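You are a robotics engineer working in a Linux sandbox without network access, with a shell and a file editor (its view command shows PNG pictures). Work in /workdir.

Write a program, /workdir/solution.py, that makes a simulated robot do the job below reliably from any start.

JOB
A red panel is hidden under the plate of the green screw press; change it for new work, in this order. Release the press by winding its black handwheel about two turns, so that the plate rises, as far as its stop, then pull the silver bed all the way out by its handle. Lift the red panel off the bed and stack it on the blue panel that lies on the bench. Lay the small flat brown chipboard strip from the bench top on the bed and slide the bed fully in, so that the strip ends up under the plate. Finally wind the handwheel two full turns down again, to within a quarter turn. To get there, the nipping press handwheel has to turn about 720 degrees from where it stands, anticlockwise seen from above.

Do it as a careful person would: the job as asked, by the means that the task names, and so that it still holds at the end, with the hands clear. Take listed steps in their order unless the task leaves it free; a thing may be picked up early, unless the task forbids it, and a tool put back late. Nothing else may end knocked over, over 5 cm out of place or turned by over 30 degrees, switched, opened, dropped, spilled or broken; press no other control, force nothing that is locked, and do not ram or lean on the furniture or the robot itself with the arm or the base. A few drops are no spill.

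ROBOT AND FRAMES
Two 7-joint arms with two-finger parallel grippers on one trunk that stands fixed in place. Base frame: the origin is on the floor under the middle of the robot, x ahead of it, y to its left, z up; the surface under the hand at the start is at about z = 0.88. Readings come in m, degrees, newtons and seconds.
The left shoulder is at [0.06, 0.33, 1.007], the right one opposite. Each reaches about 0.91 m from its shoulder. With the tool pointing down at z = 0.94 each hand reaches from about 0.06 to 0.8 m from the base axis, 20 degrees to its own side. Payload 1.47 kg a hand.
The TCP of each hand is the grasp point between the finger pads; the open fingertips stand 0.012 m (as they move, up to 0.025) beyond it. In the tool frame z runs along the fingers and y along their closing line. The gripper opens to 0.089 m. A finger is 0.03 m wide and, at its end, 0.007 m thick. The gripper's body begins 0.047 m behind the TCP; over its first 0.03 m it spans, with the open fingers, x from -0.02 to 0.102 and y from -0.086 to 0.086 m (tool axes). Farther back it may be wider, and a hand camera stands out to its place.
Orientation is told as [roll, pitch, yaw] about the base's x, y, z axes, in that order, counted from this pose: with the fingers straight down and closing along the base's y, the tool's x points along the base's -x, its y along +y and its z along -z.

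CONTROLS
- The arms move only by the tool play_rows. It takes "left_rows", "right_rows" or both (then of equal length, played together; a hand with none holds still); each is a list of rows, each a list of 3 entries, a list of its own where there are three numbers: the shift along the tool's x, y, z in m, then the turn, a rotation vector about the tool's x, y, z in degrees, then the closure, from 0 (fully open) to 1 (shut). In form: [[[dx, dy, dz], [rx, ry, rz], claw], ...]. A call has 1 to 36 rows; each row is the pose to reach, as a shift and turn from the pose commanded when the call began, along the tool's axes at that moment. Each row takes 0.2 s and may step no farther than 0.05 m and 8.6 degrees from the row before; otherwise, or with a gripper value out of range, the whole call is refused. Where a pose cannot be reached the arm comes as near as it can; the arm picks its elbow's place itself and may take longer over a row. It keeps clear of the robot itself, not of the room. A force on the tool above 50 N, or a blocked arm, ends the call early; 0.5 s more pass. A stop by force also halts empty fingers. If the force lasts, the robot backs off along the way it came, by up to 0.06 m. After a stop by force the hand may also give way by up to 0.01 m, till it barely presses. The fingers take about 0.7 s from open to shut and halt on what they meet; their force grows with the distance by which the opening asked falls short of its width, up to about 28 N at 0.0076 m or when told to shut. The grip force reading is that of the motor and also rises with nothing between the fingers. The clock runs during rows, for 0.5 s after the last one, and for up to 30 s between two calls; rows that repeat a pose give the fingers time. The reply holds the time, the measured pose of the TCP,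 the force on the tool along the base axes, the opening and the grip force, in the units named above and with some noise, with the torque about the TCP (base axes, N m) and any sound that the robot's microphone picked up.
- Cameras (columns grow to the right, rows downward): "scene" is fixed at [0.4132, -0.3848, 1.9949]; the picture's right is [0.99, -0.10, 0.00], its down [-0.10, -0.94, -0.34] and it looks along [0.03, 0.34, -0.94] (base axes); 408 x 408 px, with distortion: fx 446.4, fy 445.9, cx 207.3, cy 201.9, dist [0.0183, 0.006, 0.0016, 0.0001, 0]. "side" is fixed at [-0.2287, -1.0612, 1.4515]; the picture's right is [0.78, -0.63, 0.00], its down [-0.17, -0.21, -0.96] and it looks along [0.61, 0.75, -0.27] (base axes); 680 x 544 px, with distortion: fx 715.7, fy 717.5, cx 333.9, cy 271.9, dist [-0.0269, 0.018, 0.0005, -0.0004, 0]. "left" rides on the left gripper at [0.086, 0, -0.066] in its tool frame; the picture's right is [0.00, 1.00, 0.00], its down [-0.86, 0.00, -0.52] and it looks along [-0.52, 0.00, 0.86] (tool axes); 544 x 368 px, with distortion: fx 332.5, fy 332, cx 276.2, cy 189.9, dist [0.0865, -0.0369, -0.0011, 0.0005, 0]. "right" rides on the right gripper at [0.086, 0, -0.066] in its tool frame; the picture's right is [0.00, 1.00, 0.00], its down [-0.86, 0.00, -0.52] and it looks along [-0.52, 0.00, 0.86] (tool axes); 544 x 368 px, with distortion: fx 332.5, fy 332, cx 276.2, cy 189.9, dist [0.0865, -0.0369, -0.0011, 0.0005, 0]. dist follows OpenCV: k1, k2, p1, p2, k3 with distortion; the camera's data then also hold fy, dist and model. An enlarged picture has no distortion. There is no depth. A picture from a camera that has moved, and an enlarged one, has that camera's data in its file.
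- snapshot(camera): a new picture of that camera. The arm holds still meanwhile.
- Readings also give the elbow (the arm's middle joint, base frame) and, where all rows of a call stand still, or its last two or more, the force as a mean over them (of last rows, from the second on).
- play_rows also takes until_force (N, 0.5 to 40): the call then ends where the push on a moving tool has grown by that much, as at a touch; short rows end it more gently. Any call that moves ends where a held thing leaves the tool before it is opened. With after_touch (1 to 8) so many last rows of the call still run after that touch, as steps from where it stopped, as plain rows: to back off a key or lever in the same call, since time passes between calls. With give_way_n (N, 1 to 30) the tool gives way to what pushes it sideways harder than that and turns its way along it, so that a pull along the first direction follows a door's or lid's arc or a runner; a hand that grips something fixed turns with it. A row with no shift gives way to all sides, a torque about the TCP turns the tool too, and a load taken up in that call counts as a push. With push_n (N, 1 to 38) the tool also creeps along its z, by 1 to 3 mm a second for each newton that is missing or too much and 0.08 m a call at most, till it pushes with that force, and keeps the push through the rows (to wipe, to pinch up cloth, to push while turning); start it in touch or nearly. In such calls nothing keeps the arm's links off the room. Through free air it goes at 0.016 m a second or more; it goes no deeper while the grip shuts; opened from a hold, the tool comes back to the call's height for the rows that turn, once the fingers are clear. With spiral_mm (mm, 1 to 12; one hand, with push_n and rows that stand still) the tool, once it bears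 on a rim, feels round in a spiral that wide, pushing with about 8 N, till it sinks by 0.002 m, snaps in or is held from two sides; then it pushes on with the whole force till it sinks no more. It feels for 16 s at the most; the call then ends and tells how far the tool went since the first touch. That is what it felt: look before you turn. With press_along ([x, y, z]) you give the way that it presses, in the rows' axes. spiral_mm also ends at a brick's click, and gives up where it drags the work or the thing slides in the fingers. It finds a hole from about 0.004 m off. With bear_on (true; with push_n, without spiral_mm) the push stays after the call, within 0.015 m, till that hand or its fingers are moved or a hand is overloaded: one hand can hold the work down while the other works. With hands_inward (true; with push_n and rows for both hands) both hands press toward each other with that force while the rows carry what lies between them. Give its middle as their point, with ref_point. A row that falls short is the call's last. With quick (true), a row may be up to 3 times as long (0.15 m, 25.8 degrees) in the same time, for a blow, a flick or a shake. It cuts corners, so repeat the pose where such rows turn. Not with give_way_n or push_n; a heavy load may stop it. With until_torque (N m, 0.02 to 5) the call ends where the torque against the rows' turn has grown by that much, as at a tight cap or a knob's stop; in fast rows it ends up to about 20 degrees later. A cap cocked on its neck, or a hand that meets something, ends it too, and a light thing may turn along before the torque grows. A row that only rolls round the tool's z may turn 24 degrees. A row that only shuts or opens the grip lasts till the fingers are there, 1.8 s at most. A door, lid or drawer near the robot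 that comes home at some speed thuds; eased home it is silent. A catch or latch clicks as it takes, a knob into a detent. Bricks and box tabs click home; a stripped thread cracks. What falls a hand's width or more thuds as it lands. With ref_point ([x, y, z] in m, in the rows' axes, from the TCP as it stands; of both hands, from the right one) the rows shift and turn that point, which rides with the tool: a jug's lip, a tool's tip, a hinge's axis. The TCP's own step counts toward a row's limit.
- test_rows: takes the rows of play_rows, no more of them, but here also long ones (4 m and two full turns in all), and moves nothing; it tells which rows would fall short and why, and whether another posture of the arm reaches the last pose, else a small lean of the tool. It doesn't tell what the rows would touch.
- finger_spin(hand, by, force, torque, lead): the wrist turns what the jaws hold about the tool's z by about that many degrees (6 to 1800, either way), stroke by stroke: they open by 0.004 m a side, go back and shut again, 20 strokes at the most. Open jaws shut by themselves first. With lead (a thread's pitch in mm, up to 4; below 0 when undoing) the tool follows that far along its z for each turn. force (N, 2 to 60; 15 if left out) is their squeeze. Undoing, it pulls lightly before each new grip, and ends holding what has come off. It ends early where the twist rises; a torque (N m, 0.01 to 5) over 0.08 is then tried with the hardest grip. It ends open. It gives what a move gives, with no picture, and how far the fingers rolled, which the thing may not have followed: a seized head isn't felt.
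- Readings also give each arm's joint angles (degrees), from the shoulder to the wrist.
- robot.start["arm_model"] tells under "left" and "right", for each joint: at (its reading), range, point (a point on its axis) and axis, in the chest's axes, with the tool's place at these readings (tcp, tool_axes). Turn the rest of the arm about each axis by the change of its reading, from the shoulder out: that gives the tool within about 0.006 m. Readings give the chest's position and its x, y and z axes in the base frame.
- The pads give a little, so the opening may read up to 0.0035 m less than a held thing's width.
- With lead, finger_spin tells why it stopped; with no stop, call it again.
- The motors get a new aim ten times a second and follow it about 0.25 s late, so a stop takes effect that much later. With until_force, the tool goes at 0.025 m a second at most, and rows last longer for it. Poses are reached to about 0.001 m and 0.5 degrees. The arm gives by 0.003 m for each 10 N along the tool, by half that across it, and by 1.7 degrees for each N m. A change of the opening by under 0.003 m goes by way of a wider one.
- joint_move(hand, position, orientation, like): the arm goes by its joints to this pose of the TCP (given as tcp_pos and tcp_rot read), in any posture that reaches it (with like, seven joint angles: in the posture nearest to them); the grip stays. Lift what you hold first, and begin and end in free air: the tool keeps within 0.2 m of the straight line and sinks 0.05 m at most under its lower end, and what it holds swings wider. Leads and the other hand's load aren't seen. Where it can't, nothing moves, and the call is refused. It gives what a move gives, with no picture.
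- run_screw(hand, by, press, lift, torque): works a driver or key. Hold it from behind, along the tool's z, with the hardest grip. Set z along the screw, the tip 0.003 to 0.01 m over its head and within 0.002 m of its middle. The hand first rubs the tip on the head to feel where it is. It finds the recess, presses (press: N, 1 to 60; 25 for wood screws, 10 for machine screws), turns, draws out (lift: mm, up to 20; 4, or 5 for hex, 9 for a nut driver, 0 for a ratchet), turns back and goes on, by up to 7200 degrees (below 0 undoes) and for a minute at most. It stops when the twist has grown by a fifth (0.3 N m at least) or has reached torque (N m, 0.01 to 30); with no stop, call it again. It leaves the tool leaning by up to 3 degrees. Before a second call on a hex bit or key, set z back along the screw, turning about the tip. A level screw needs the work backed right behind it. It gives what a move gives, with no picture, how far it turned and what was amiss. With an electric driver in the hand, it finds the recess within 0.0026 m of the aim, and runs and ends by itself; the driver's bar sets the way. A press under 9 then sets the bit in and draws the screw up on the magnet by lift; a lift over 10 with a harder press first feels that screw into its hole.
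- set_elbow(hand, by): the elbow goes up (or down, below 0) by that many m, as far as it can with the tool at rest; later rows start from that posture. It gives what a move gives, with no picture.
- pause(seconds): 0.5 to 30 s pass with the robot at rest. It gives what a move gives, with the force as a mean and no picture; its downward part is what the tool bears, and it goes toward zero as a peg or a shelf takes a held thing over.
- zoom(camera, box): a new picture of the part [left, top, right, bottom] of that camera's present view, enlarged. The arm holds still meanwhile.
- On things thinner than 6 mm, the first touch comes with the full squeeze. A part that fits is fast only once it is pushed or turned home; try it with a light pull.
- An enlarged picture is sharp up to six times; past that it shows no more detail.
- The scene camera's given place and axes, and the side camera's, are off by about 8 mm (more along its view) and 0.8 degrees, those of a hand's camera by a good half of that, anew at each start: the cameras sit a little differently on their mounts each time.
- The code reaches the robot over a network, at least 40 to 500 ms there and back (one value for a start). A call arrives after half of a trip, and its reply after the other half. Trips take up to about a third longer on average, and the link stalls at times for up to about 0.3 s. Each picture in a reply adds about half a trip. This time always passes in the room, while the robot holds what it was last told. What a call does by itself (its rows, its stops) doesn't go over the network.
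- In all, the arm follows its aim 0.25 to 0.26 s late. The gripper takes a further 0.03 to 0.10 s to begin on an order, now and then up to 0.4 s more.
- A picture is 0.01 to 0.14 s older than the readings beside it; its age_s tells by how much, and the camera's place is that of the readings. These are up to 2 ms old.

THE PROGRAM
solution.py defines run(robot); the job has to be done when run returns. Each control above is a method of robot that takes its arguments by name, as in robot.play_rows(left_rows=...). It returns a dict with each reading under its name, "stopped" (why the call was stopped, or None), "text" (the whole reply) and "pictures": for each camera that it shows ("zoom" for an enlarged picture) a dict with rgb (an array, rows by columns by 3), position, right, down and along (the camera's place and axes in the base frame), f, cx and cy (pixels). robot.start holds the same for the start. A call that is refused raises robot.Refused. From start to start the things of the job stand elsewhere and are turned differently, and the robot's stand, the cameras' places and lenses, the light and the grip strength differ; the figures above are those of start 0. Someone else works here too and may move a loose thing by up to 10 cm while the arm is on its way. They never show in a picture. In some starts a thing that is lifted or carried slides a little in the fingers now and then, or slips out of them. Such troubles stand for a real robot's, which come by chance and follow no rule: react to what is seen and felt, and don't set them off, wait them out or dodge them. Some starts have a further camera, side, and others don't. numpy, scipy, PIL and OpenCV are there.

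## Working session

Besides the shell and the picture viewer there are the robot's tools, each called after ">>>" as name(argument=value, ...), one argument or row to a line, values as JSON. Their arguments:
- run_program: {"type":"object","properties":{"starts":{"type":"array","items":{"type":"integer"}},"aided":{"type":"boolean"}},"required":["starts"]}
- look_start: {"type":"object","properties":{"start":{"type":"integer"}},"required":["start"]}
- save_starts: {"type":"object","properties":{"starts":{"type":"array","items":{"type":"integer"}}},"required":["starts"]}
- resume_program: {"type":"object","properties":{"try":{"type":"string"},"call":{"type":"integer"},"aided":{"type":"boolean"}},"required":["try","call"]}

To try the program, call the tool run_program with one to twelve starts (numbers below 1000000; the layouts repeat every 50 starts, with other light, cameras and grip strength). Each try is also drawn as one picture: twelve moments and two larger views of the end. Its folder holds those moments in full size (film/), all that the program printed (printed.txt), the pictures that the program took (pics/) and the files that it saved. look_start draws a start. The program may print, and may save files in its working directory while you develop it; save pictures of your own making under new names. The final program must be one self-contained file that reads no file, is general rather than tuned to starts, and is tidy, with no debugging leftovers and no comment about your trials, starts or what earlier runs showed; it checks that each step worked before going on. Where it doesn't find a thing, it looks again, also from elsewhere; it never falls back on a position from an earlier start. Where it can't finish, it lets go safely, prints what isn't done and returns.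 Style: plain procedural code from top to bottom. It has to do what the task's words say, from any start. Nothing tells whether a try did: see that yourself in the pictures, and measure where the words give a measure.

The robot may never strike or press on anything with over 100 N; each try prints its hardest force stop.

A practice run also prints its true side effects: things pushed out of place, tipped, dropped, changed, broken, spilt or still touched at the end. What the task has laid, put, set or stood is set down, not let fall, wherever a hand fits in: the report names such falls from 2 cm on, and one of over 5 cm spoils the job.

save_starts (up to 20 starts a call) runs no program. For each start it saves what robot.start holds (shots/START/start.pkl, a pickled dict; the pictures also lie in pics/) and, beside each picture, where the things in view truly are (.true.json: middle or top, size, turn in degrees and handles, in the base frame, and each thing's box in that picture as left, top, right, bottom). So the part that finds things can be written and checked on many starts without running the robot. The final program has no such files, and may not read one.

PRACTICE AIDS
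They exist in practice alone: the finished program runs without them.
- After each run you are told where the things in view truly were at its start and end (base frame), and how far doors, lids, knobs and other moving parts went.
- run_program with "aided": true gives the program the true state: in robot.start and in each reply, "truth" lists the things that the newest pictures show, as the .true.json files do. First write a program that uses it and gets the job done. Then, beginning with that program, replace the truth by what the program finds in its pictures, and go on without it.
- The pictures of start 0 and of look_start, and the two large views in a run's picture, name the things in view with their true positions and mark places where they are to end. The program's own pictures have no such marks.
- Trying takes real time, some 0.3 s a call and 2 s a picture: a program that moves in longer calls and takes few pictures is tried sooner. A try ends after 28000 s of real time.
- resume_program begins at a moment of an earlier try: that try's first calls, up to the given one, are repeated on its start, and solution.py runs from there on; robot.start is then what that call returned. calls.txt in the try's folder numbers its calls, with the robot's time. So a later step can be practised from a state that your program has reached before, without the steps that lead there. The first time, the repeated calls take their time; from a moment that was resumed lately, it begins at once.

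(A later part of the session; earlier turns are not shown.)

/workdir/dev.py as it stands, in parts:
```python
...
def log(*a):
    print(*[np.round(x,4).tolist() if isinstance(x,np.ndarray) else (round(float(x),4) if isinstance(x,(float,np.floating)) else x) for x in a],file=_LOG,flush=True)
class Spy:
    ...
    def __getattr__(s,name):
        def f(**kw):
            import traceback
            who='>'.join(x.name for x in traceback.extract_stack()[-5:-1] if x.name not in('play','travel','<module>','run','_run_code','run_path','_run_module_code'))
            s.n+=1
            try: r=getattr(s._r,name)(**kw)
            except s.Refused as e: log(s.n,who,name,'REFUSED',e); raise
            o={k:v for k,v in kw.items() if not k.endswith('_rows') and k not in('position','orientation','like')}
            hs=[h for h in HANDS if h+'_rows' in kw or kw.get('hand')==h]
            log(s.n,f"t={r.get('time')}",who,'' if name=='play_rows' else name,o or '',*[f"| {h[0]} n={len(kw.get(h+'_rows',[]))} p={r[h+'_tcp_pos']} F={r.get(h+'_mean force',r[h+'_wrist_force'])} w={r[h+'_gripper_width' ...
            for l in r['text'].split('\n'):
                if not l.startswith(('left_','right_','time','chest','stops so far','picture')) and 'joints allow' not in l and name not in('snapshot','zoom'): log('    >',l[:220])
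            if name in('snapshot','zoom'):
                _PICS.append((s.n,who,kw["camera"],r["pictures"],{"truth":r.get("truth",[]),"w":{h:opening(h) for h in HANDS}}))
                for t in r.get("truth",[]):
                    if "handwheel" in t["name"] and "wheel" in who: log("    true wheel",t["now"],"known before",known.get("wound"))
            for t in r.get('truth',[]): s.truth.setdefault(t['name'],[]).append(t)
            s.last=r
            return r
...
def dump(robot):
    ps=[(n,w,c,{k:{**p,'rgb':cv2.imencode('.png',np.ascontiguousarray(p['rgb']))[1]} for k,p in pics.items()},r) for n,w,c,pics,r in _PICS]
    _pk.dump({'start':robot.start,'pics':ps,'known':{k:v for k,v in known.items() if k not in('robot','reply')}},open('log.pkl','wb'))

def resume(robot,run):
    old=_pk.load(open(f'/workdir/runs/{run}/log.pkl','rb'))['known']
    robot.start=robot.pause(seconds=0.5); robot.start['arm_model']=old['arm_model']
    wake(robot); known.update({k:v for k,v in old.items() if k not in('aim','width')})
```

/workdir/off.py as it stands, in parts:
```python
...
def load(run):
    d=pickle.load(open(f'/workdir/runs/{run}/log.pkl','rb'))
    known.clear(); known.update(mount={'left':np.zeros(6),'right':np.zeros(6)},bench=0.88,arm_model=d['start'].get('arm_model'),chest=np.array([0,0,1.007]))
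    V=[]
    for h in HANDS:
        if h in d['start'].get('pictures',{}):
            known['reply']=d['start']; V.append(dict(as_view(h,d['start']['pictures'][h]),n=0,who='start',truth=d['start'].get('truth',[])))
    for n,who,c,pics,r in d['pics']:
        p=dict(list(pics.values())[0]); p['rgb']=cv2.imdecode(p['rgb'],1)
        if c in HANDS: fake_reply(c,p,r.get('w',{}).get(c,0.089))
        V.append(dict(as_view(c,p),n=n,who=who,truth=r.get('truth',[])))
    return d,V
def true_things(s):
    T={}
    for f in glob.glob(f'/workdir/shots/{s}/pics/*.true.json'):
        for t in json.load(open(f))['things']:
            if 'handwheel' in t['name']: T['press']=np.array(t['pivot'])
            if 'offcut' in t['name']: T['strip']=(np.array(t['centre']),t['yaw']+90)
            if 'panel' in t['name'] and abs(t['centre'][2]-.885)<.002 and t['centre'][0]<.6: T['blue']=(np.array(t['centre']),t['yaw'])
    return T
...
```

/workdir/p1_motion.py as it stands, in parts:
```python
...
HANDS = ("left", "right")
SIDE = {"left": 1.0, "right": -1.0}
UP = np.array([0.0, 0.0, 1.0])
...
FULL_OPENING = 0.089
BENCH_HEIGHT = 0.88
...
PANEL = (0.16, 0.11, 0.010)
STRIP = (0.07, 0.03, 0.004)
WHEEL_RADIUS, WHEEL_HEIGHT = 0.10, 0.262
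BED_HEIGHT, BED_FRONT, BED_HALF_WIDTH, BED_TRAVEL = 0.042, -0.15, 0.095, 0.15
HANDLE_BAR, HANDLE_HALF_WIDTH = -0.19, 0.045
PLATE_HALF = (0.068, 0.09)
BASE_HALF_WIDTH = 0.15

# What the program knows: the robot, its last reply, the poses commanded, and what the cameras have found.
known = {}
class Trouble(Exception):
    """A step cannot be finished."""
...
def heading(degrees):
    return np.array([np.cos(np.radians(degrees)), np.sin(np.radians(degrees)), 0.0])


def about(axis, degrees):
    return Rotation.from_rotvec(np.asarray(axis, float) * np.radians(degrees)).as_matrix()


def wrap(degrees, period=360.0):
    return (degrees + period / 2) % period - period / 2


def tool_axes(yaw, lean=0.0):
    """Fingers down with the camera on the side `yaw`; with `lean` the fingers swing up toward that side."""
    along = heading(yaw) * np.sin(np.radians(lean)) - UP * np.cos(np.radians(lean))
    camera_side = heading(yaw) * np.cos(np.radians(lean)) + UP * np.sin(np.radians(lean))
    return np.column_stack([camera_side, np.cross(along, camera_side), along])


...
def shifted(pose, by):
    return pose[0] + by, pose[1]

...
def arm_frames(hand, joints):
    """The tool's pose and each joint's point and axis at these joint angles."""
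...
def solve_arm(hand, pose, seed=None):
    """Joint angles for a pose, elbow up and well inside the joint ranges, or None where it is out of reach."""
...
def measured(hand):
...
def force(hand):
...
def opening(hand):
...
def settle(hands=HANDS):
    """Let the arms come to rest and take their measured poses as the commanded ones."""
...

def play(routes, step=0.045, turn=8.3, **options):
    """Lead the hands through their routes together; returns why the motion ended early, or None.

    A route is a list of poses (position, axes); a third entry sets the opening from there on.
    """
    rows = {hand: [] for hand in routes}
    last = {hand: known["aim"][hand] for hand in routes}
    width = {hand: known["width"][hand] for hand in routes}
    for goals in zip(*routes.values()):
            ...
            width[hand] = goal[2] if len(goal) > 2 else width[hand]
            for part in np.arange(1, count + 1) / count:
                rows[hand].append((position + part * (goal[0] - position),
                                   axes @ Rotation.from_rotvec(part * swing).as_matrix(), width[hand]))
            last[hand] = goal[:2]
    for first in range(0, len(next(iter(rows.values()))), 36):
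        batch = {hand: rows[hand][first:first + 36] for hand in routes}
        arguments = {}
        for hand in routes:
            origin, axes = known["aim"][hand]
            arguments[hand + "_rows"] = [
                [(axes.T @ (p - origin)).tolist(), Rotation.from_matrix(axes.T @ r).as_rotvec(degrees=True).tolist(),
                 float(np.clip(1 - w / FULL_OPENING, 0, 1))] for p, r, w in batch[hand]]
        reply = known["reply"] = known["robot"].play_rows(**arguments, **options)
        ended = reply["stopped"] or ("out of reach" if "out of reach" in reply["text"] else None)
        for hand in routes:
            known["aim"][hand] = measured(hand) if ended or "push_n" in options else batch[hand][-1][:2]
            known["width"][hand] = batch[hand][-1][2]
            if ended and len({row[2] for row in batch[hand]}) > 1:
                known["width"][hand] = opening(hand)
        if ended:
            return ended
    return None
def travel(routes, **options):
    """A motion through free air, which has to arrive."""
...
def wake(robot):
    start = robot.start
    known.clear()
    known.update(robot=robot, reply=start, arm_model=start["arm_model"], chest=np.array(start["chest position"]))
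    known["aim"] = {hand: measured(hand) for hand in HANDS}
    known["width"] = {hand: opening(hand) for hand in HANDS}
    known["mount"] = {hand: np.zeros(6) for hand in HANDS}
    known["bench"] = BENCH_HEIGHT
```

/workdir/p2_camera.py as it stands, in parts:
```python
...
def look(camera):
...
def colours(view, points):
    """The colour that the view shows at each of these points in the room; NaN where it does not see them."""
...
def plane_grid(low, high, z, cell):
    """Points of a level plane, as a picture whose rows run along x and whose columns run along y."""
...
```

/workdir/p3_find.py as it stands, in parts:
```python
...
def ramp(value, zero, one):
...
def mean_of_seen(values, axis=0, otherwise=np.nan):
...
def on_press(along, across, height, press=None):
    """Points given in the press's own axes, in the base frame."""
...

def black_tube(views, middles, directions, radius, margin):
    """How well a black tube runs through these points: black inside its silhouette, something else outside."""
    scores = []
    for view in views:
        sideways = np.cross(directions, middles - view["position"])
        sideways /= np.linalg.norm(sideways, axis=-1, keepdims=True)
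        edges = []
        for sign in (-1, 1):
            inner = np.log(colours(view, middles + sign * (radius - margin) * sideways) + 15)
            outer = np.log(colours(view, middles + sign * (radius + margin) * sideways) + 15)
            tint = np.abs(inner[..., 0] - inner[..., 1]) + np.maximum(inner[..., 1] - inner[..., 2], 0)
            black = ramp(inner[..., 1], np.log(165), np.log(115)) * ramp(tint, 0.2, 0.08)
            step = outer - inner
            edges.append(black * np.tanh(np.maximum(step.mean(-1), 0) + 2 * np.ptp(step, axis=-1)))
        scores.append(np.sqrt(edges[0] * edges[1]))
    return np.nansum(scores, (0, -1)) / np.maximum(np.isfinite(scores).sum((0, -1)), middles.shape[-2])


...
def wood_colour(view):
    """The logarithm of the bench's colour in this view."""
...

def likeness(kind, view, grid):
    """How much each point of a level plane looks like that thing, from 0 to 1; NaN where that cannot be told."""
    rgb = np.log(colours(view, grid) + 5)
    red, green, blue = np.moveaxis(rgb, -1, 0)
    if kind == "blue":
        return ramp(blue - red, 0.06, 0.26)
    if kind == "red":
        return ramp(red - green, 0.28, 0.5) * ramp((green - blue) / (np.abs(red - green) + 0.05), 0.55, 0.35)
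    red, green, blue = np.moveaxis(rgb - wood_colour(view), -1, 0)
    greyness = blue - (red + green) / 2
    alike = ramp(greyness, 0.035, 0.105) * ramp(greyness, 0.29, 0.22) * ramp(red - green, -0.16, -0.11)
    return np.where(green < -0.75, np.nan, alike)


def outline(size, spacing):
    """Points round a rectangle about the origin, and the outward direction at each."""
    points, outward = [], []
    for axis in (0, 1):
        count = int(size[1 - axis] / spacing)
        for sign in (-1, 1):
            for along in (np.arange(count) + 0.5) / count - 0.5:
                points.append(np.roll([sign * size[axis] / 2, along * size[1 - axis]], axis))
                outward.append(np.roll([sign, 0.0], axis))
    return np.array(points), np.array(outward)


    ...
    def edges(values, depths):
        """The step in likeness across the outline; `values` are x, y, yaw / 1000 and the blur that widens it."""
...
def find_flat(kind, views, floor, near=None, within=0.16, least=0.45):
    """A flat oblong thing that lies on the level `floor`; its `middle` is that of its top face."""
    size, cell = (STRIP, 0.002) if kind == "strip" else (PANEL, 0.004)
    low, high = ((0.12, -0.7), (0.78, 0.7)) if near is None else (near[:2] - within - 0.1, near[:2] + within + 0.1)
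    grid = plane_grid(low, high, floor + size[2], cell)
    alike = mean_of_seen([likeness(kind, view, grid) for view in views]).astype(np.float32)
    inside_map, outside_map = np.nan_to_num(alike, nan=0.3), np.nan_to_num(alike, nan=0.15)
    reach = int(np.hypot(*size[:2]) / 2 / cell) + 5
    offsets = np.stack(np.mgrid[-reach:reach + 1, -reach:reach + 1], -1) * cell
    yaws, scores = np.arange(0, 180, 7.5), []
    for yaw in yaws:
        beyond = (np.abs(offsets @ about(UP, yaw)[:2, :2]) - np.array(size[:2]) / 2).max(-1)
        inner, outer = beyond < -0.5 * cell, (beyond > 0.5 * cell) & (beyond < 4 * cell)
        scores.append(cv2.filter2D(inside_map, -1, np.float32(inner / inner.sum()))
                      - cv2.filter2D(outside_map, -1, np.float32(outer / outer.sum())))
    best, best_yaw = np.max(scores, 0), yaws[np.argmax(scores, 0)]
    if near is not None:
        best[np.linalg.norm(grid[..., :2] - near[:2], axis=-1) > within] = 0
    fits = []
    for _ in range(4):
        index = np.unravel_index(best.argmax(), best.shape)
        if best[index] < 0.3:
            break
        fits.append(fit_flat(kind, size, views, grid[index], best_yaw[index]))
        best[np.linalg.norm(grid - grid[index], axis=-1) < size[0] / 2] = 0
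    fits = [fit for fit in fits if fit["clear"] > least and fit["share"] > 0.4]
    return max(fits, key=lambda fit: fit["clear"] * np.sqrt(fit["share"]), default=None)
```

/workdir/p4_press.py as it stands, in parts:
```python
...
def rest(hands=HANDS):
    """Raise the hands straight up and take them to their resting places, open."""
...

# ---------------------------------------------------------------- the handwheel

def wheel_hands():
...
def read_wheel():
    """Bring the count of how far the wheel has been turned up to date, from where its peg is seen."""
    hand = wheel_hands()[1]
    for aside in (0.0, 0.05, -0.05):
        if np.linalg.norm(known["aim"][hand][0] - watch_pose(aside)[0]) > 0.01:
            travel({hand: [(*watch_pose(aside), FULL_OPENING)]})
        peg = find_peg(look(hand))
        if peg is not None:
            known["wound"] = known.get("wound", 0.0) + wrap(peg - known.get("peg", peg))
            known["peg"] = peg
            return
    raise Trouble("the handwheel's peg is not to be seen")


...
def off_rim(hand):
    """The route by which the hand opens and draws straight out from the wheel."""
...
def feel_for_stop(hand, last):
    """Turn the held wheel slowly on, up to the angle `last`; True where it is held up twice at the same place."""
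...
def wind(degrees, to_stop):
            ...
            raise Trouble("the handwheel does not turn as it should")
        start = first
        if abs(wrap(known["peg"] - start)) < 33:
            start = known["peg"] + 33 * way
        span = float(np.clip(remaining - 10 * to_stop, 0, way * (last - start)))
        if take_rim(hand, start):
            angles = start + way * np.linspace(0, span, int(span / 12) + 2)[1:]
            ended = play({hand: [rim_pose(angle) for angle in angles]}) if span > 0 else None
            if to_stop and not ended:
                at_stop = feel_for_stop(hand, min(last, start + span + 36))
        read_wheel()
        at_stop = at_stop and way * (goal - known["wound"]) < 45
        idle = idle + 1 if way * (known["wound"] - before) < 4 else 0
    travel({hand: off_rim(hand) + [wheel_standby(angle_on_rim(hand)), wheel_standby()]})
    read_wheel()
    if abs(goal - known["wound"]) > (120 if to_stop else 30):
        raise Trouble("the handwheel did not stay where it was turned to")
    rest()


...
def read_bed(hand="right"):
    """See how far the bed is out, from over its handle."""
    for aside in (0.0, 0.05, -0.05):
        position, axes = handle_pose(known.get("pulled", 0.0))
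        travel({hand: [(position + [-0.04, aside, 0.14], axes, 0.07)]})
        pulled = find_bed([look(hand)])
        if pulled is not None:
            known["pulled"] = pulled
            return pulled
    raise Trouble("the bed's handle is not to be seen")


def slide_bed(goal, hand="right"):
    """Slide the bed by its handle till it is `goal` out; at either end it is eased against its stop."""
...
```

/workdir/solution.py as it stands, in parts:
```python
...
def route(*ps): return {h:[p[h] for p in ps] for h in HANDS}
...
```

```bash
cd /workdir && python3 - <<'EOF'
s=open('p1_motion.py').read()
s=s.replace('''        for hand in routes:
            known["aim"][hand] = measured(hand) if ended or "push_n" in options else batch[hand][-1][:2]
            known["width"][hand] = batch[hand][-1][2]
''','''        for hand in routes:
            if "on the row's line" in reply["text"]:
                known["aim"][hand] = nearest_on([known["aim"][hand]] + batch[hand], measured(hand)[0])
            else:
                known["aim"][hand] = measured(hand) if ended else batch[hand][-1][:2]
            known["width"][hand] = batch[hand][-1][2]
''')
s=s.replace('''def play(routes''','''def nearest_on(route, position):
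    """The pose along a route that lies nearest to this position."""
    poses = [(place, end[1]) for start, end in zip(route, route[1:]) for place in np.linspace(start[0], end[0], 30)]
    return min(poses, key=lambda pose: np.linalg.norm(pose[0] - position))


def play(routes''')
s=s.replace('''    known["bench"] = BENCH_HEIGHT
''','''    known.update(bench=BENCH_HEIGHT, pulled=0.0, wound=0.0)
''')
open('p1_motion.py','w').write(s)

s=open('p3_find.py').read()
s=s.replace('''def black_tube(''','''def press_axes(points):
    """The inverse of on_press: along, across and height of points of the base frame."""
    return np.moveaxis((points - on_press(0, 0, 0)) @ about(UP, known["press"][2]), -1, 0)


def over_bed(points, margin=0.0):
    along, across, _ = press_axes(points)
    return (along > BED_FRONT - known["pulled"] - margin) & (np.abs(across) < BED_HALF_WIDTH + margin)


def black_tube(''')
old=s[s.index('def likeness'):s.index('def outline')]
new='''def likeness(kind, view, grid):
    """How much each point of a level plane looks like that thing, from 0 to 1; NaN where that cannot be told."""
    rgb = np.log(colours(view, grid) + 5)
    under_bed = known["bench"] + BED_HEIGHT - grid[..., 2:]
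    if under_bed.max() > 0 and kind != "wood":
        sight = view["position"] - grid
        rgb[over_bed(grid + sight * under_bed / sight[..., 2:], 0.005)] = np.nan
    red, green, blue = np.moveaxis(rgb, -1, 0)
    reddish = ramp(red - green, 0.28, 0.5) * ramp((green - blue) / (np.abs(red - green) + 0.05), 0.55, 0.35)
    if kind == "red":
        return reddish
    if kind == "blue":
        return np.where(reddish > 0.3, np.nan, ramp(blue - red, 0.06, 0.26))
    red, green, blue = np.moveaxis(rgb - wood_colour(view), -1, 0)
    greyness = blue - (red + green) / 2
    if kind == "wood":
        return ramp(np.abs(greyness), 0.18, 0.12) * ramp(np.abs(red - green), 0.16, 0.1) * ramp(green, -1.0, -0.8)
    alike = ramp(greyness, 0.035, 0.105) * ramp(greyness, 0.29, 0.22) * ramp(red - green, -0.16, -0.11)
    return np.where(green < -0.75, np.nan, alike)


'''
s=s.replace(old,new)
s=s.replace('''    return max(fits, key=lambda fit: fit["clear"] * np.sqrt(fit["share"]), default=None)
''','''    return best_fit(fits)


def best_fit(fits):
    return max(filter(None, fits), key=lambda fit: fit["clear"] * np.sqrt(fit["share"]), default=None)


def find_lying(kind, views):
    """One of the loose things of the job, be it on the bench, on the bed or on a panel."""
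    fits = [find_flat(kind, views, known["bench"])]
    if kind == "red" and fits[0]:
        fits.append(find_flat(kind, views, known["bench"] + PANEL[2], fits[0]["middle"], 0.02))
    fits.append(find_flat(kind, views, known["bench"] + BED_HEIGHT, on_press(-known["pulled"], 0, 0)))
    if fits[-1] and not over_bed(fits[-1]["middle"]):
        fits.pop()
    return best_fit(fits)


def floor_of(thing):
    return thing["middle"][2] - thing["size"][2]


def on_bed(thing):
    return floor_of(thing) > known["bench"] + BED_HEIGHT / 2


def find_again(kind, views, thing):
    """The thing once more, from close by; None where it is no longer about where it was."""
    return find_flat(kind, views, floor_of(thing), thing["middle"], 0.015)


def bare_room(views):
    """A function that tells how far points on the bench are from anything that is not bare wood."""
    cell = 0.005
    grid = plane_grid((0.1, -0.75), (0.8, 0.75), known["bench"], cell)
    covered = np.uint8(np.nan_to_num([likeness("wood", view, grid) for view in views]).max(0) < 0.5)
    room = cell * cv2.distanceTransform(1 - cv2.morphologyEx(covered, cv2.MORPH_OPEN, np.ones((4, 4))), cv2.DIST_L2, 3)
    return lambda points: map_coordinates(room, ((np.atleast_2d(points) - grid[0, 0]) / cell).T[:2], order=1)
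''')
open('p3_find.py','w').write(s)

s=open('p4_press.py').read()
s=s.replace('known["wound"] = known.get("wound", 0.0) + wrap(','known["wound"] += wrap(').replace('known.get("pulled", 0.0)','known["pulled"]')
s=s.replace('''            if to_stop and not ended:
                at_stop = feel_for_stop(hand, min(last, start + span + 36))
''','''            if to_stop and not ended:
                at_stop = feel_for_stop(hand, min(last, start + span + 36))
            if ended:
                travel({hand: off_rim(hand)})
                settle()
''')
s=s.replace('''# ---------------------------------------------------------------- the handwheel
''','''def seek(*kinds):
    """Look over the bench for the loose things, from further places as long as one of `kinds` is not seen."""
    views = []
    for along, y, height, lean in ((-0.30, 0.21, 0.33, 22), (-0.37, 0.15, 0.24, 25), (-0.30, 0.37, 0.27, 15),
                                   (-0.27, 0.13, 0.20, 15)):
        x, _, z = on_press(along, 0, height)
        travel({hand: [(np.array([x, y * SIDE[hand], z]), tool_axes(0, lean), FULL_OPENING)] for hand in HANDS})
        settle()
        views += [look(hand) for hand in HANDS]
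        found = {kind: find_lying(kind, views) for kind in ("red", "blue", "strip")}
        if all(found[kind] for kind in kinds):
            break
    known.update({kind: thing for kind, thing in found.items() if thing}, bare_room=bare_room(views), views=views)
    return found


# ---------------------------------------------------------------- the handwheel
''')
open('p4_press.py','w').write(s)
EOF
cat > p5_room.py <<'EOF'

# ---------------------------------------------------------------- room for the hands

def fingertip(width):
    """How far the fingertips stand beyond the TCP at this opening."""
    return np.sqrt(0.055 ** 2 - (width / 2 - 0.009) ** 2) - 0.030


def hand_points(pose, width):
    """Points all over the outside of a hand: fingers, knuckles, body, wrist and camera."""
    half = width / 2
    slices = [(0, 0.015, half + 0.007, fingertip(width)), (0, 0.016, half + 0.012, 0.005),
              (0, 0.018, half + 0.024, -0.015), (0, 0.02, half + 0.04, -0.035), (0, 0.02, half + 0.04, -0.07),
              (-0.01, 0.05, 0.05, -0.11), (0, 0.04, 0.04, -0.16), (0, 0.04, 0.04, -0.21), (0, 0.045, 0.045, -0.26),
              (0.084, 0.02, 0.02, -0.047), (0.084, 0.02, 0.02, -0.09)]
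    points = [[x + i * half_x, j * half_y, z] for x, half_x, half_y, z in slices for i in (-1, 0, 1) for j in (-1, 0, 1)]
    return pose[0] + np.array(points) @ pose[1].T


def edge_points(thing):
    """Points round the lower edge of a flat thing."""
    points = outline(thing["size"], 0.01)[0]
    return thing["middle"] + np.c_[points, np.full(len(points), -thing["size"][2])] @ about(UP, thing["yaw"]).T


def beyond(points, thing):
    """How far each point lies outside the thing's outline, seen from above; below 0 inside it."""
    local = ((points - thing["middle"]) @ about(UP, thing["yaw"]))[..., :2]
    return (np.abs(local) - np.array(thing["size"][:2]) / 2).max(-1)


def press_room(points, pulled):
    """The least distance of these points from the press, with its bed `pulled` out, and from what stands beside it."""
    along, across, height = press_axes(points)
    blocks = [(BED_FRONT - pulled, BED_HALF_WIDTH, BED_HEIGHT),
              (HANDLE_BAR - pulled - 0.006, HANDLE_HALF_WIDTH + 0.006, BED_HEIGHT + 0.006),
              (BED_FRONT, np.inf, BASE_HEIGHT), (-PLATE_HALF[0], np.inf, PLATE_HEIGHT), (-0.04, np.inf, np.inf)]
    gaps = [[front - along, np.abs(across) - half_width, height - top] for front, half_width, top in blocks]
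    gaps.append([NEIGHBOUR_CORNER[0] - along, NEIGHBOUR_CORNER[1] - across, 0 * height])
    gaps.append([np.hypot(along, across) - WHEEL_RADIUS - 0.012, WHEEL_HEIGHT - 0.01 - height, 0 * height])
    return np.linalg.norm(np.maximum(gaps, 0), axis=1).min()


def at_ease(poses):
    """Whether the arms reach these poses with bent elbows and wrists, clear of each other."""
    limbs = []
    for hand, pose in poses.items():
        joints = solve_arm(hand, pose)
        if joints is None or joints[3] < 48 or joints[5] < 18 or abs(joints[6]) > 135:
            return False
        points = arm_frames(hand, joints)[2][[1, 3, 5, 6]]
        limbs.append(np.linspace(points[:-1], points[1:], 6).reshape(-1, 3))
    return len(limbs) == 1 or np.linalg.norm(limbs[0][:, None] - limbs[1], axis=-1).min() > 0.15


def carry_stages(start, goal, turn, pulled, low, hands_at):
    """The way of a carried thing, as (middle, degrees turned), from just over `start` to just over `goal`.

    It comes straight away from the press, is turned where there is room, and goes straight in again. It keeps `low`
    over the bench and rises only to cross the bed. `hands_at` gives the points of the hands at a stage.
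    """
    def at_height(middle, height):
        return np.r_[middle[:2], known["bench"] + height + start["size"][2]]

    high = BED_HEIGHT + 0.013
    legs = []
    for thing in (start, goal):
        leg = []
        for back in np.arange(0, 0.2, 0.015):
            leg.append(at_height(thing["middle"] - back * heading(known["press"][2]), high if on_bed(thing) else low))
            if press_axes(leg[-1])[0] < -0.25 and (on_bed(thing) or press_room(
                    edge_points(dict(thing, middle=leg[-1])), pulled) > 0.012):
                break
        legs.append(leg)
    count = int(max(np.linalg.norm(legs[0][-1] - legs[1][-1]) / 0.015, abs(turn) / 3)) + 3
    places, turns = np.linspace(legs[0][-1], legs[1][-1], count), np.linspace(0, turn, count)
    blocked = []
    for place, turned in zip(places, turns):
        middle = at_height(place, low)
        body = edge_points(dict(start, middle=middle, yaw=start["yaw"] + turned))
        blocked.append(press_room(np.vstack([body, hands_at(middle, turned)]), pulled) < 0.012)
    heights = np.where(np.convolve(blocked, np.ones(3), "same") > 0, high, low + 0.008)
    return ([(middle, 0.0) for middle in legs[0]] + list(zip(map(at_height, places, heights), turns))
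            + [(middle, turn) for middle in legs[1][::-1]])


def free_places(size, others):
    """Places on the bare front of the bench for a thing of this size, clear of the press and of `others`."""
    for along in np.arange(-0.44, -0.26, 0.025):
        for across in np.arange(-0.5, 0.51, 0.025):
            middle = on_press(along, across, size[2])
            if known["bare_room"](middle)[0] > size[1] / 2 + 0.012 and all(
                    beyond(middle, known[kind]) > size[1] / 2 + 0.03 for kind in others if kind in known):
                yield middle
EOF
python3 - <<'EOF'
s=open('/workdir/p1_motion.py').read()
s=s.replace('''PLATE_HALF = (0.068, 0.09)
BASE_HALF_WIDTH = 0.15
''','''PLATE_HALF, PLATE_HEIGHT, BASE_HEIGHT = (0.068, 0.09), 0.10, 0.03
NEIGHBOUR_CORNER = (-0.115, 0.24)  # the near right corner of the tall foil press that stands to the left
''')
open('/workdir/p1_motion.py','w').write(s)
EOF
cat > p6_panel.py <<'EOF'

# ---------------------------------------------------------------- the red panel, carried between two hands

EDGE_OPENING = 0.03
EDGE_CLEAR, EDGE_SQUEEZE = 0.006, -0.012


def edge_poses(middle, line, hold, gap):
    """Both hands at opposite edges of a panel, each `gap` outside it with the pad of its outer finger.

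    `middle` is that of the panel's top face, `line` the heading from the right hand to the left one, and
    `hold` tells the panel's span along that line and how far each hand leans outward.
    """
    poses = {}
    for hand in HANDS:
        outward, camera_side = SIDE[hand] * heading(line), heading(line - 90)
        sin, cos = np.sin(np.radians(hold[hand])), np.cos(np.radians(hold[hand]))
        along = -sin * outward - cos * UP
        contact = middle + (hold["span"] / 2 + gap) * outward + (0.002 + 0.007 * sin - PANEL[2]) * UP
        position = contact - EDGE_OPENING / 2 * (cos * outward - sin * UP) - fingertip(EDGE_OPENING) * along
        poses[hand] = position, np.column_stack([camera_side, np.cross(along, camera_side), along])
    return poses


def line_of(panel, span):
    return (panel["yaw"] + (0 if span == PANEL[0] else 90)) % 180


def edge_hands(middle, line, hold, gap):
    return np.vstack([hand_points(pose, EDGE_OPENING) for pose in edge_poses(middle, line, hold, gap).values()])


def can_hold(panel, hold, pulled):
    """Whether both hands can come down to this panel's edges."""
    line = line_of(panel, hold["span"])
    points = np.vstack([edge_hands(panel["middle"] + rise * UP, line, hold, EDGE_CLEAR) for rise in (0.005, 0.045)])
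    return (25 < line < 155 and press_room(points, pulled) > 0.005
            and at_ease(edge_poses(panel["middle"], line, hold, 0)))


def holds(panel):
    """The ways to hold a panel, the most natural first."""
    spans = sorted(PANEL[:2], key=lambda span: abs(line_of(panel, span) - 90))
    return [dict(span=span, left=left, right=right) for left, right in ((20, 20), (32, 20), (20, 32)) for span in spans]


def plan_carry(panel, goal, pulled, choices):
    """One of these holds and the stages by which it takes the panel to `goal`, or None."""
    for hold in choices:
        if can_hold(panel, hold, pulled) and can_hold(goal, hold, pulled):
            line = line_of(panel, hold["span"])

            def hands_at(middle, turned):
                return edge_hands(middle, line + turned, hold, 0)

            stages = carry_stages(panel, goal, line_of(goal, hold["span"]) - line, pulled, PANEL[2] + 0.005, hands_at)
            if press_room(np.vstack([hands_at(*stage) for stage in stages]), pulled) > 0.005 and all(
                    at_ease(edge_poses(middle, line + turned, hold, 0)) for middle, turned in stages[5::6]):
                return dict(hold=hold, stages=stages, goal=goal)
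    return None


def plan_parking(panel, goal, pulled, final_hold):
    """A carry to a free place on the bench, from which `final_hold` takes the panel to `goal` with the bed `pulled`."""
    first_holds = [hold for hold in holds(panel) if can_hold(panel, hold, known["pulled"])]
    places = [dict(panel, middle=middle, yaw=yaw) for middle in free_places(PANEL, ("blue", "strip"))
              for yaw in (45, 55, 70, 90, 110, 125, 135)]
    places.sort(key=lambda place: abs(place["middle"][1]) + 0.3 * np.linalg.norm(place["middle"] - goal["middle"])
                + abs(line_of(place, final_hold["span"]) - 90) / 1000)
    for place in places if first_holds else []:
        points = edge_points(place)
        if (abs(line_of(place, final_hold["span"]) - 90) < 50 and known["bare_room"](points).min() > 0.012
                and press_room(points, known["pulled"]) > 0.02
                and all(beyond(points, known[kind]).min() > 0.025 for kind in ("blue", "strip") if kind in known)):
            plan = plan_carry(panel, place, known["pulled"], first_holds)
            if plan and plan_carry(place, goal, pulled, [final_hold]):
                return plan
    return None


def next_move(red, blue):
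    """What brings the red panel nearer to lying on the blue one: a plan for a carry, or a place for the bed."""
    for askew in (0, 15, -15, 30, -30, 45, -45):
        goal = dict(blue, middle=blue["middle"] + PANEL[2] * UP, yaw=blue["yaw"] + askew)
        options = [(pulled, hold) for pulled in (known["pulled"], 0.09, 0.05, 0.025, 0.012, 0.0)
                   if pulled <= known["pulled"] for hold in holds(goal) if can_hold(goal, hold, pulled)]
        for pulled, hold in options:
            plan = plan_carry(red, goal, pulled, [hold])
            if plan and pulled == known["pulled"]:
                return plan
            if plan and not on_bed(red):
                return pulled
        for pulled, hold in options:
            plan = plan_parking(red, goal, pulled, hold)
            if plan:
                return plan
    raise Trouble("the hands find no way to bring the red panel onto the blue one")


def squeezing(line):
    return min(SIDE[hand] * force(hand) @ heading(line) for hand in HANDS)


def both(*stages):
    return {hand: [poses[hand] for poses in stages] for hand in HANDS}


def let_go_of_panel(line):
    """Part the hands along their line and raise them."""
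    apart = {hand: shifted(known["aim"][hand], SIDE[hand] * (EDGE_CLEAR - EDGE_SQUEEZE) * heading(line))
             for hand in HANDS}
    play(both(apart), step=0.005)
    travel(both({hand: shifted(apart[hand], 0.045 * UP) for hand in HANDS}), step=0.02)


def carry_panel(panel, plan):
    """Take the panel between both hands and set it down at the plan's goal; True where it was held all the way."""
    hold = plan["hold"]
    over = edge_poses(panel["middle"] + 0.045 * UP, line_of(panel, hold["span"]), hold, EDGE_CLEAR)
    travel({hand: [(*shifted(over[hand], 0.05 * (UP - heading(known["press"][2]))), EDGE_OPENING), over[hand]]
            for hand in HANDS}, step=0.03, turn=6)
    settle()
    panel = find_again("red", [look(hand) for hand in HANDS], panel)
    plan = panel and plan_carry(panel, plan["goal"], known["pulled"], [hold])
    if not plan:
        return False
    line = line_of(panel, hold["span"])
    beside = edge_poses(panel["middle"], line, hold, EDGE_CLEAR)
    if play(both({hand: shifted(beside[hand], 0.012 * UP) for hand in HANDS}), step=0.005, until_force=6):
        travel(both(over))
        return False
    squeezed = edge_poses(panel["middle"], line, hold, EDGE_SQUEEZE)
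    for hand in HANDS:
        if play({hand: [shifted(beside[hand], -0.004 * UP)]}, step=0.002, until_force=3):
            rise = max(known["aim"][hand][0][2] + 0.003 - beside[hand][0][2], -0.001) * UP
            beside[hand], squeezed[hand] = shifted(beside[hand], rise), shifted(squeezed[hand], rise)
    play(both(beside, squeezed, squeezed, squeezed), step=0.003)
    held = squeezing(line) > 6
    stages = plan["stages"]
    for part in (stages[:1], stages[1:]):
        if held:
            ended = play(both(*[edge_poses(middle, line + turned, hold, EDGE_SQUEEZE) for middle, turned in part]),
                         step=0.018 if len(part) > 1 else 0.005, turn=3.5)
            held = not ended and squeezing(line + part[-1][1]) > 5
    camera_side = known["aim"]["left"][1][:, 0]
    line = np.degrees(np.arctan2(camera_side[1], camera_side[0])) + 90
    if squeezing(line) > 3:
        lowest = edge_poses(np.r_[0, 0, known["bench"] + PANEL[2] - 0.004], line, hold, 0)["left"][0][2]
        down = (lowest - known["aim"]["left"][0][2]) * UP
        play(both({hand: shifted(known["aim"][hand], down) for hand in HANDS}), step=0.002, until_force=5)
    let_go_of_panel(line)
    return held


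def blue_showing(red):
    """The share of a panel's area that is seen to be blue on the bench."""
    cell = 0.004
    grid = plane_grid((0.12, -0.7), (0.78, 0.7), known["bench"] + PANEL[2], cell)
    blue = mean_of_seen([likeness("blue", view, grid) for view in known["views"]], otherwise=0) > 0.6
    return np.sum(blue & (beyond(grid, red) > 0.008) & (beyond(grid, red) < 0.2)) * cell ** 2 / (PANEL[0] * PANEL[1])


def stack_red():
    """Lift the red panel off the bed and stack it squarely on the blue one, by way of the bench where need be."""
    goal = None
    for _ in range(9):
        hidden = "blue" in known and (over_bed(known["blue"]["middle"], 0.03) or goal is not None)
        found = seek("red") if hidden else seek("red", "blue")
        red = found["red"]
        if red is None or "blue" not in known:
            raise Trouble("the %s panel is not to be seen" % ("blue" if red else "red"))
        if goal is not None and not on_bed(red) and floor_of(red) > known["bench"] + PANEL[2] / 2:
            off = np.linalg.norm((red["middle"] - goal["middle"])[:2]), abs(wrap(red["yaw"] - goal["yaw"], 180))
            askew = abs(wrap(goal["yaw"] - goal["blue"]["yaw"], 180)) > 5
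            if off[0] < 0.008 and off[1] < 6 and blue_showing(red) < (0.25 if askew else 0.04):
                known["blue"] = goal["blue"]
                return
        move = next_move(red, known["blue"])
        goal = None
        if isinstance(move, dict):
            if carry_panel(red, move) and floor_of(move["goal"]) > known["bench"] + PANEL[2] / 2:
                goal = dict(move["goal"], blue=known["blue"])
        else:
            rest()
            slide_bed(move)
    raise Trouble("the red panel does not come to lie on the blue one")
EOF
cat > e.py <<'EOF'
def run(robot):
    robot=Spy(robot); resume(robot,'012_start13')
    d=_pk.load(open('/workdir/runs/012_start13/log.pkl','rb'))
    known['blue']=dict(middle=np.array([.509,.046,.89]),yaw=75,size=PANEL)
    spy_on('next_move','seek','find_again','blue_showing','squeezing','carry_panel')
    try:
        stack_red()
    finally: dump(robot)
EOF
cat >> dev.py <<'EOF'
def brief(x):
    if isinstance(x,dict): return '{'+' '.join(f'{k}={brief(v)}' for k,v in x.items() if k not in('size','stages'))+'}'
    if isinstance(x,(list,tuple)): return '('+','.join(brief(v) for v in x)+')'
    if isinstance(x,np.ndarray): return str(np.round(x,4).tolist()).replace(' ','') if x.size<5 else 'arr'
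    if isinstance(x,(float,np.floating)): return f'{x:.3f}'
    return str(x)
def spy_on(*names):
    def wrapit(n,f):
        def g(*a,**k):
            t=_tm.process_time(); r=f(*a,**k); log('  ##',n,f'{_tm.process_time()-t:.1f}s ->',brief(r)); return r
        return g
    for n in names: globals()[n]=wrapit(n,globals()[n])
EOF
sed -i "s/if k not in('robot','reply')}/if k not in('robot','reply','bare_room','views')}/; s/'_run_code',/'_run_code','_run_module_as_main','g',/" dev.py
sed -i "s/known.update(mount={'left':np.zeros(6),'right':np.zeros(6)},bench=0.88,/known.update(mount={'left':np.zeros(6),'right':np.zeros(6)},pulled=0.0,bench=0.88,/" off.py
cat > t8.py <<'EOF'
exec(open('off.py').read())
exec(open('dev.py').read().split('def brief')[1].join(['def brief','']).split('def spy_on')[0])
d,V=load('012_start13'); known.update(d['known'])
for s in range(30):
    T=true_things(s); known['press']=np.r_[T['press'][:2],0]; known['bench']=.88; known['pulled']=.15
    blue=known['blue']=dict(middle=np.r_[T['blue'][0][:2],.89],yaw=T['blue'][1],size=PANEL)
    known['strip']=dict(middle=np.r_[T['strip'][0][:2],.884],yaw=T['strip'][1],size=STRIP)
    known['bare_room']=lambda p: np.minimum(press_axes(np.atleast_2d(p))[0]+.495,-.15-press_axes(np.atleast_2d(p))[0])
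    red=dict(middle=on_press(-.15,0,.052),yaw=90,size=PANEL); out=[]; t0=time.time()
    try:
        for i in range(5):
            m=next_move(red,blue)
            if isinstance(m,dict):
                out.append(f"{list(m['hold'].values())}->{brief(m['goal']['middle'][:2])} {wrap(m['goal']['yaw'],180):.0f} n={len(m['stages'])}"); red=m['goal']
                if red['middle'][2]>.895: break
            else: out.append(f'bed {m}'); known['pulled']=m
    except Trouble as e: out.append(str(e))
    print(s,round(wrap(blue['yaw'],180)),' | '.join(out),f'{time.time()-t0:.1f}s')
EOF
python3 t8.py
```

```text
0 -29 [0.16, 20, 20]->[0.405,0.195] 45 n=27 | [0.11, 20, 20]->[0.372,-0.268] -29 n=35 5.0s
1 57 [0.16, 20, 20]->[0.411,-0.272] 57 n=32 1.0s
2 -3 [0.16, 20, 20]->[0.43,0.195] 45 n=27 | [0.11, 20, 20]->[0.505,-0.296] -3 n=38 3.4s
3 -65 [0.16, 20, 20]->[0.33,-0.23] -90 n=31 | bed 0.09 | [0.16, 20, 20]->[0.49,-0.169] -65 n=16 5.0s
4 49 [0.16, 20, 20]->[0.48,-0.18] 45 n=28 | [0.11, 20, 20]->[0.367,-0.096] 49 n=14 4.0s
5 -14 [0.16, 20, 20]->[0.405,0.145] 45 n=27 | bed 0.09 | [0.11, 20, 20]->[0.447,-0.107] -14 n=24 3.0s
6 -72 [0.16, 20, 20]->[0.307,-0.093] -72 n=25 0.6s
7 89 [0.16, 20, 20]->[0.412,-0.04] 89 n=26 0.7s
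8 -44 [0.16, 20, 20]->[0.407,-0.358] -44 n=37 1.6s
9 -44 [0.16, 20, 20]->[0.43,-0.105] -45 n=27 | [0.11, 20, 20]->[0.371,0.107] -44 n=22 7.1s
10 36 [0.16, 20, 20]->[0.43,0.045] 45 n=27 | [0.11, 20, 20]->[0.53,-0.326] 36 n=30 4.7s
11 -90 [0.16, 20, 20]->[0.535,-0.241] -90 n=29 0.7s
12 1 [0.16, 20, 20]->[0.38,-0.205] -45 n=27 | [0.11, 20, 20]->[0.318,-0.435] 1 n=20 4.9s
13 75 [0.16, 20, 20]->[0.38,-0.13] -90 n=26 | bed 0.05 | [0.16, 20, 20]->[0.509,0.046] 75 n=21 3.4s
14 -64 [0.16, 20, 20]->[0.35,-0.24] -64 n=34 1.5s
15 8 [0.16, 20, 20]->[0.355,-0.105] -45 n=27 | bed 0.09 | [0.11, 20, 20]->[0.364,0.078] 8 n=23 2.4s
16 77 [0.16, 20, 20]->[0.355,-0.105] -55 n=24 | bed 0.025 | [0.16, 20, 20]->[0.494,0.041] 77 n=25 3.1s
17 8 [0.16, 20, 20]->[0.455,-0.255] 45 n=27 | bed 0.09 | [0.11, 20, 20]->[0.402,-0.089] 8 n=20 2.7s
18 -4 [0.16, 20, 20]->[0.48,-0.13] -45 n=27 | bed 0.05 | [0.11, 20, 20]->[0.488,0.047] -4 n=21 2.2s
19 17 [0.16, 20, 20]->[0.355,0.145] 45 n=27 | [0.11, 20, 20]->[0.335,-0.088] 17 n=24 2.8s
20 19 [0.16, 20, 20]->[0.38,-0.155] -45 n=27 | bed 0.09 | [0.11, 20, 20]->[0.386,0.051] 19 n=29 2.6s
21 -25 [0.16, 20, 20]->[0.405,-0.18] 45 n=28 | [0.11, 20, 20]->[0.384,-0.369] -25 n=28 4.7s
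22 -26 [0.16, 20, 20]->[0.455,0.195] -45 n=27 | bed 0.05 | [0.11, 20, 20]->[0.495,-0.194] -26 n=31 2.6s
23 -34 [0.16, 20, 20]->[0.36,-0.315] -34 n=33 1.0s
24 67 [0.16, 20, 20]->[0.464,-0.245] 67 n=27 0.6s
25 7 [0.16, 20, 20]->[0.43,0.195] 45 n=27 | [0.11, 20, 20]->[0.549,-0.171] 7 n=31 4.5s
26 -19 [0.16, 20, 20]->[0.355,-0.105] -45 n=27 | bed 0.025 | [0.11, 20, 20]->[0.476,0.03] -19 n=18 1.9s
27 -87 [0.16, 20, 20]->[0.355,0.095] 55 n=24 | bed 0.012 | [0.16, 20, 20]->[0.508,-0.114] -87 n=23 3.3s
28 66 [0.16, 20, 20]->[0.33,0.12] -90 n=26 | bed 0.09 | [0.16, 20, 20]->[0.333,-0.161] 66 n=23 4.8s
29 77 [0.16, 20, 20]->[0.352,-0.28] 77 n=31 0.8s
```

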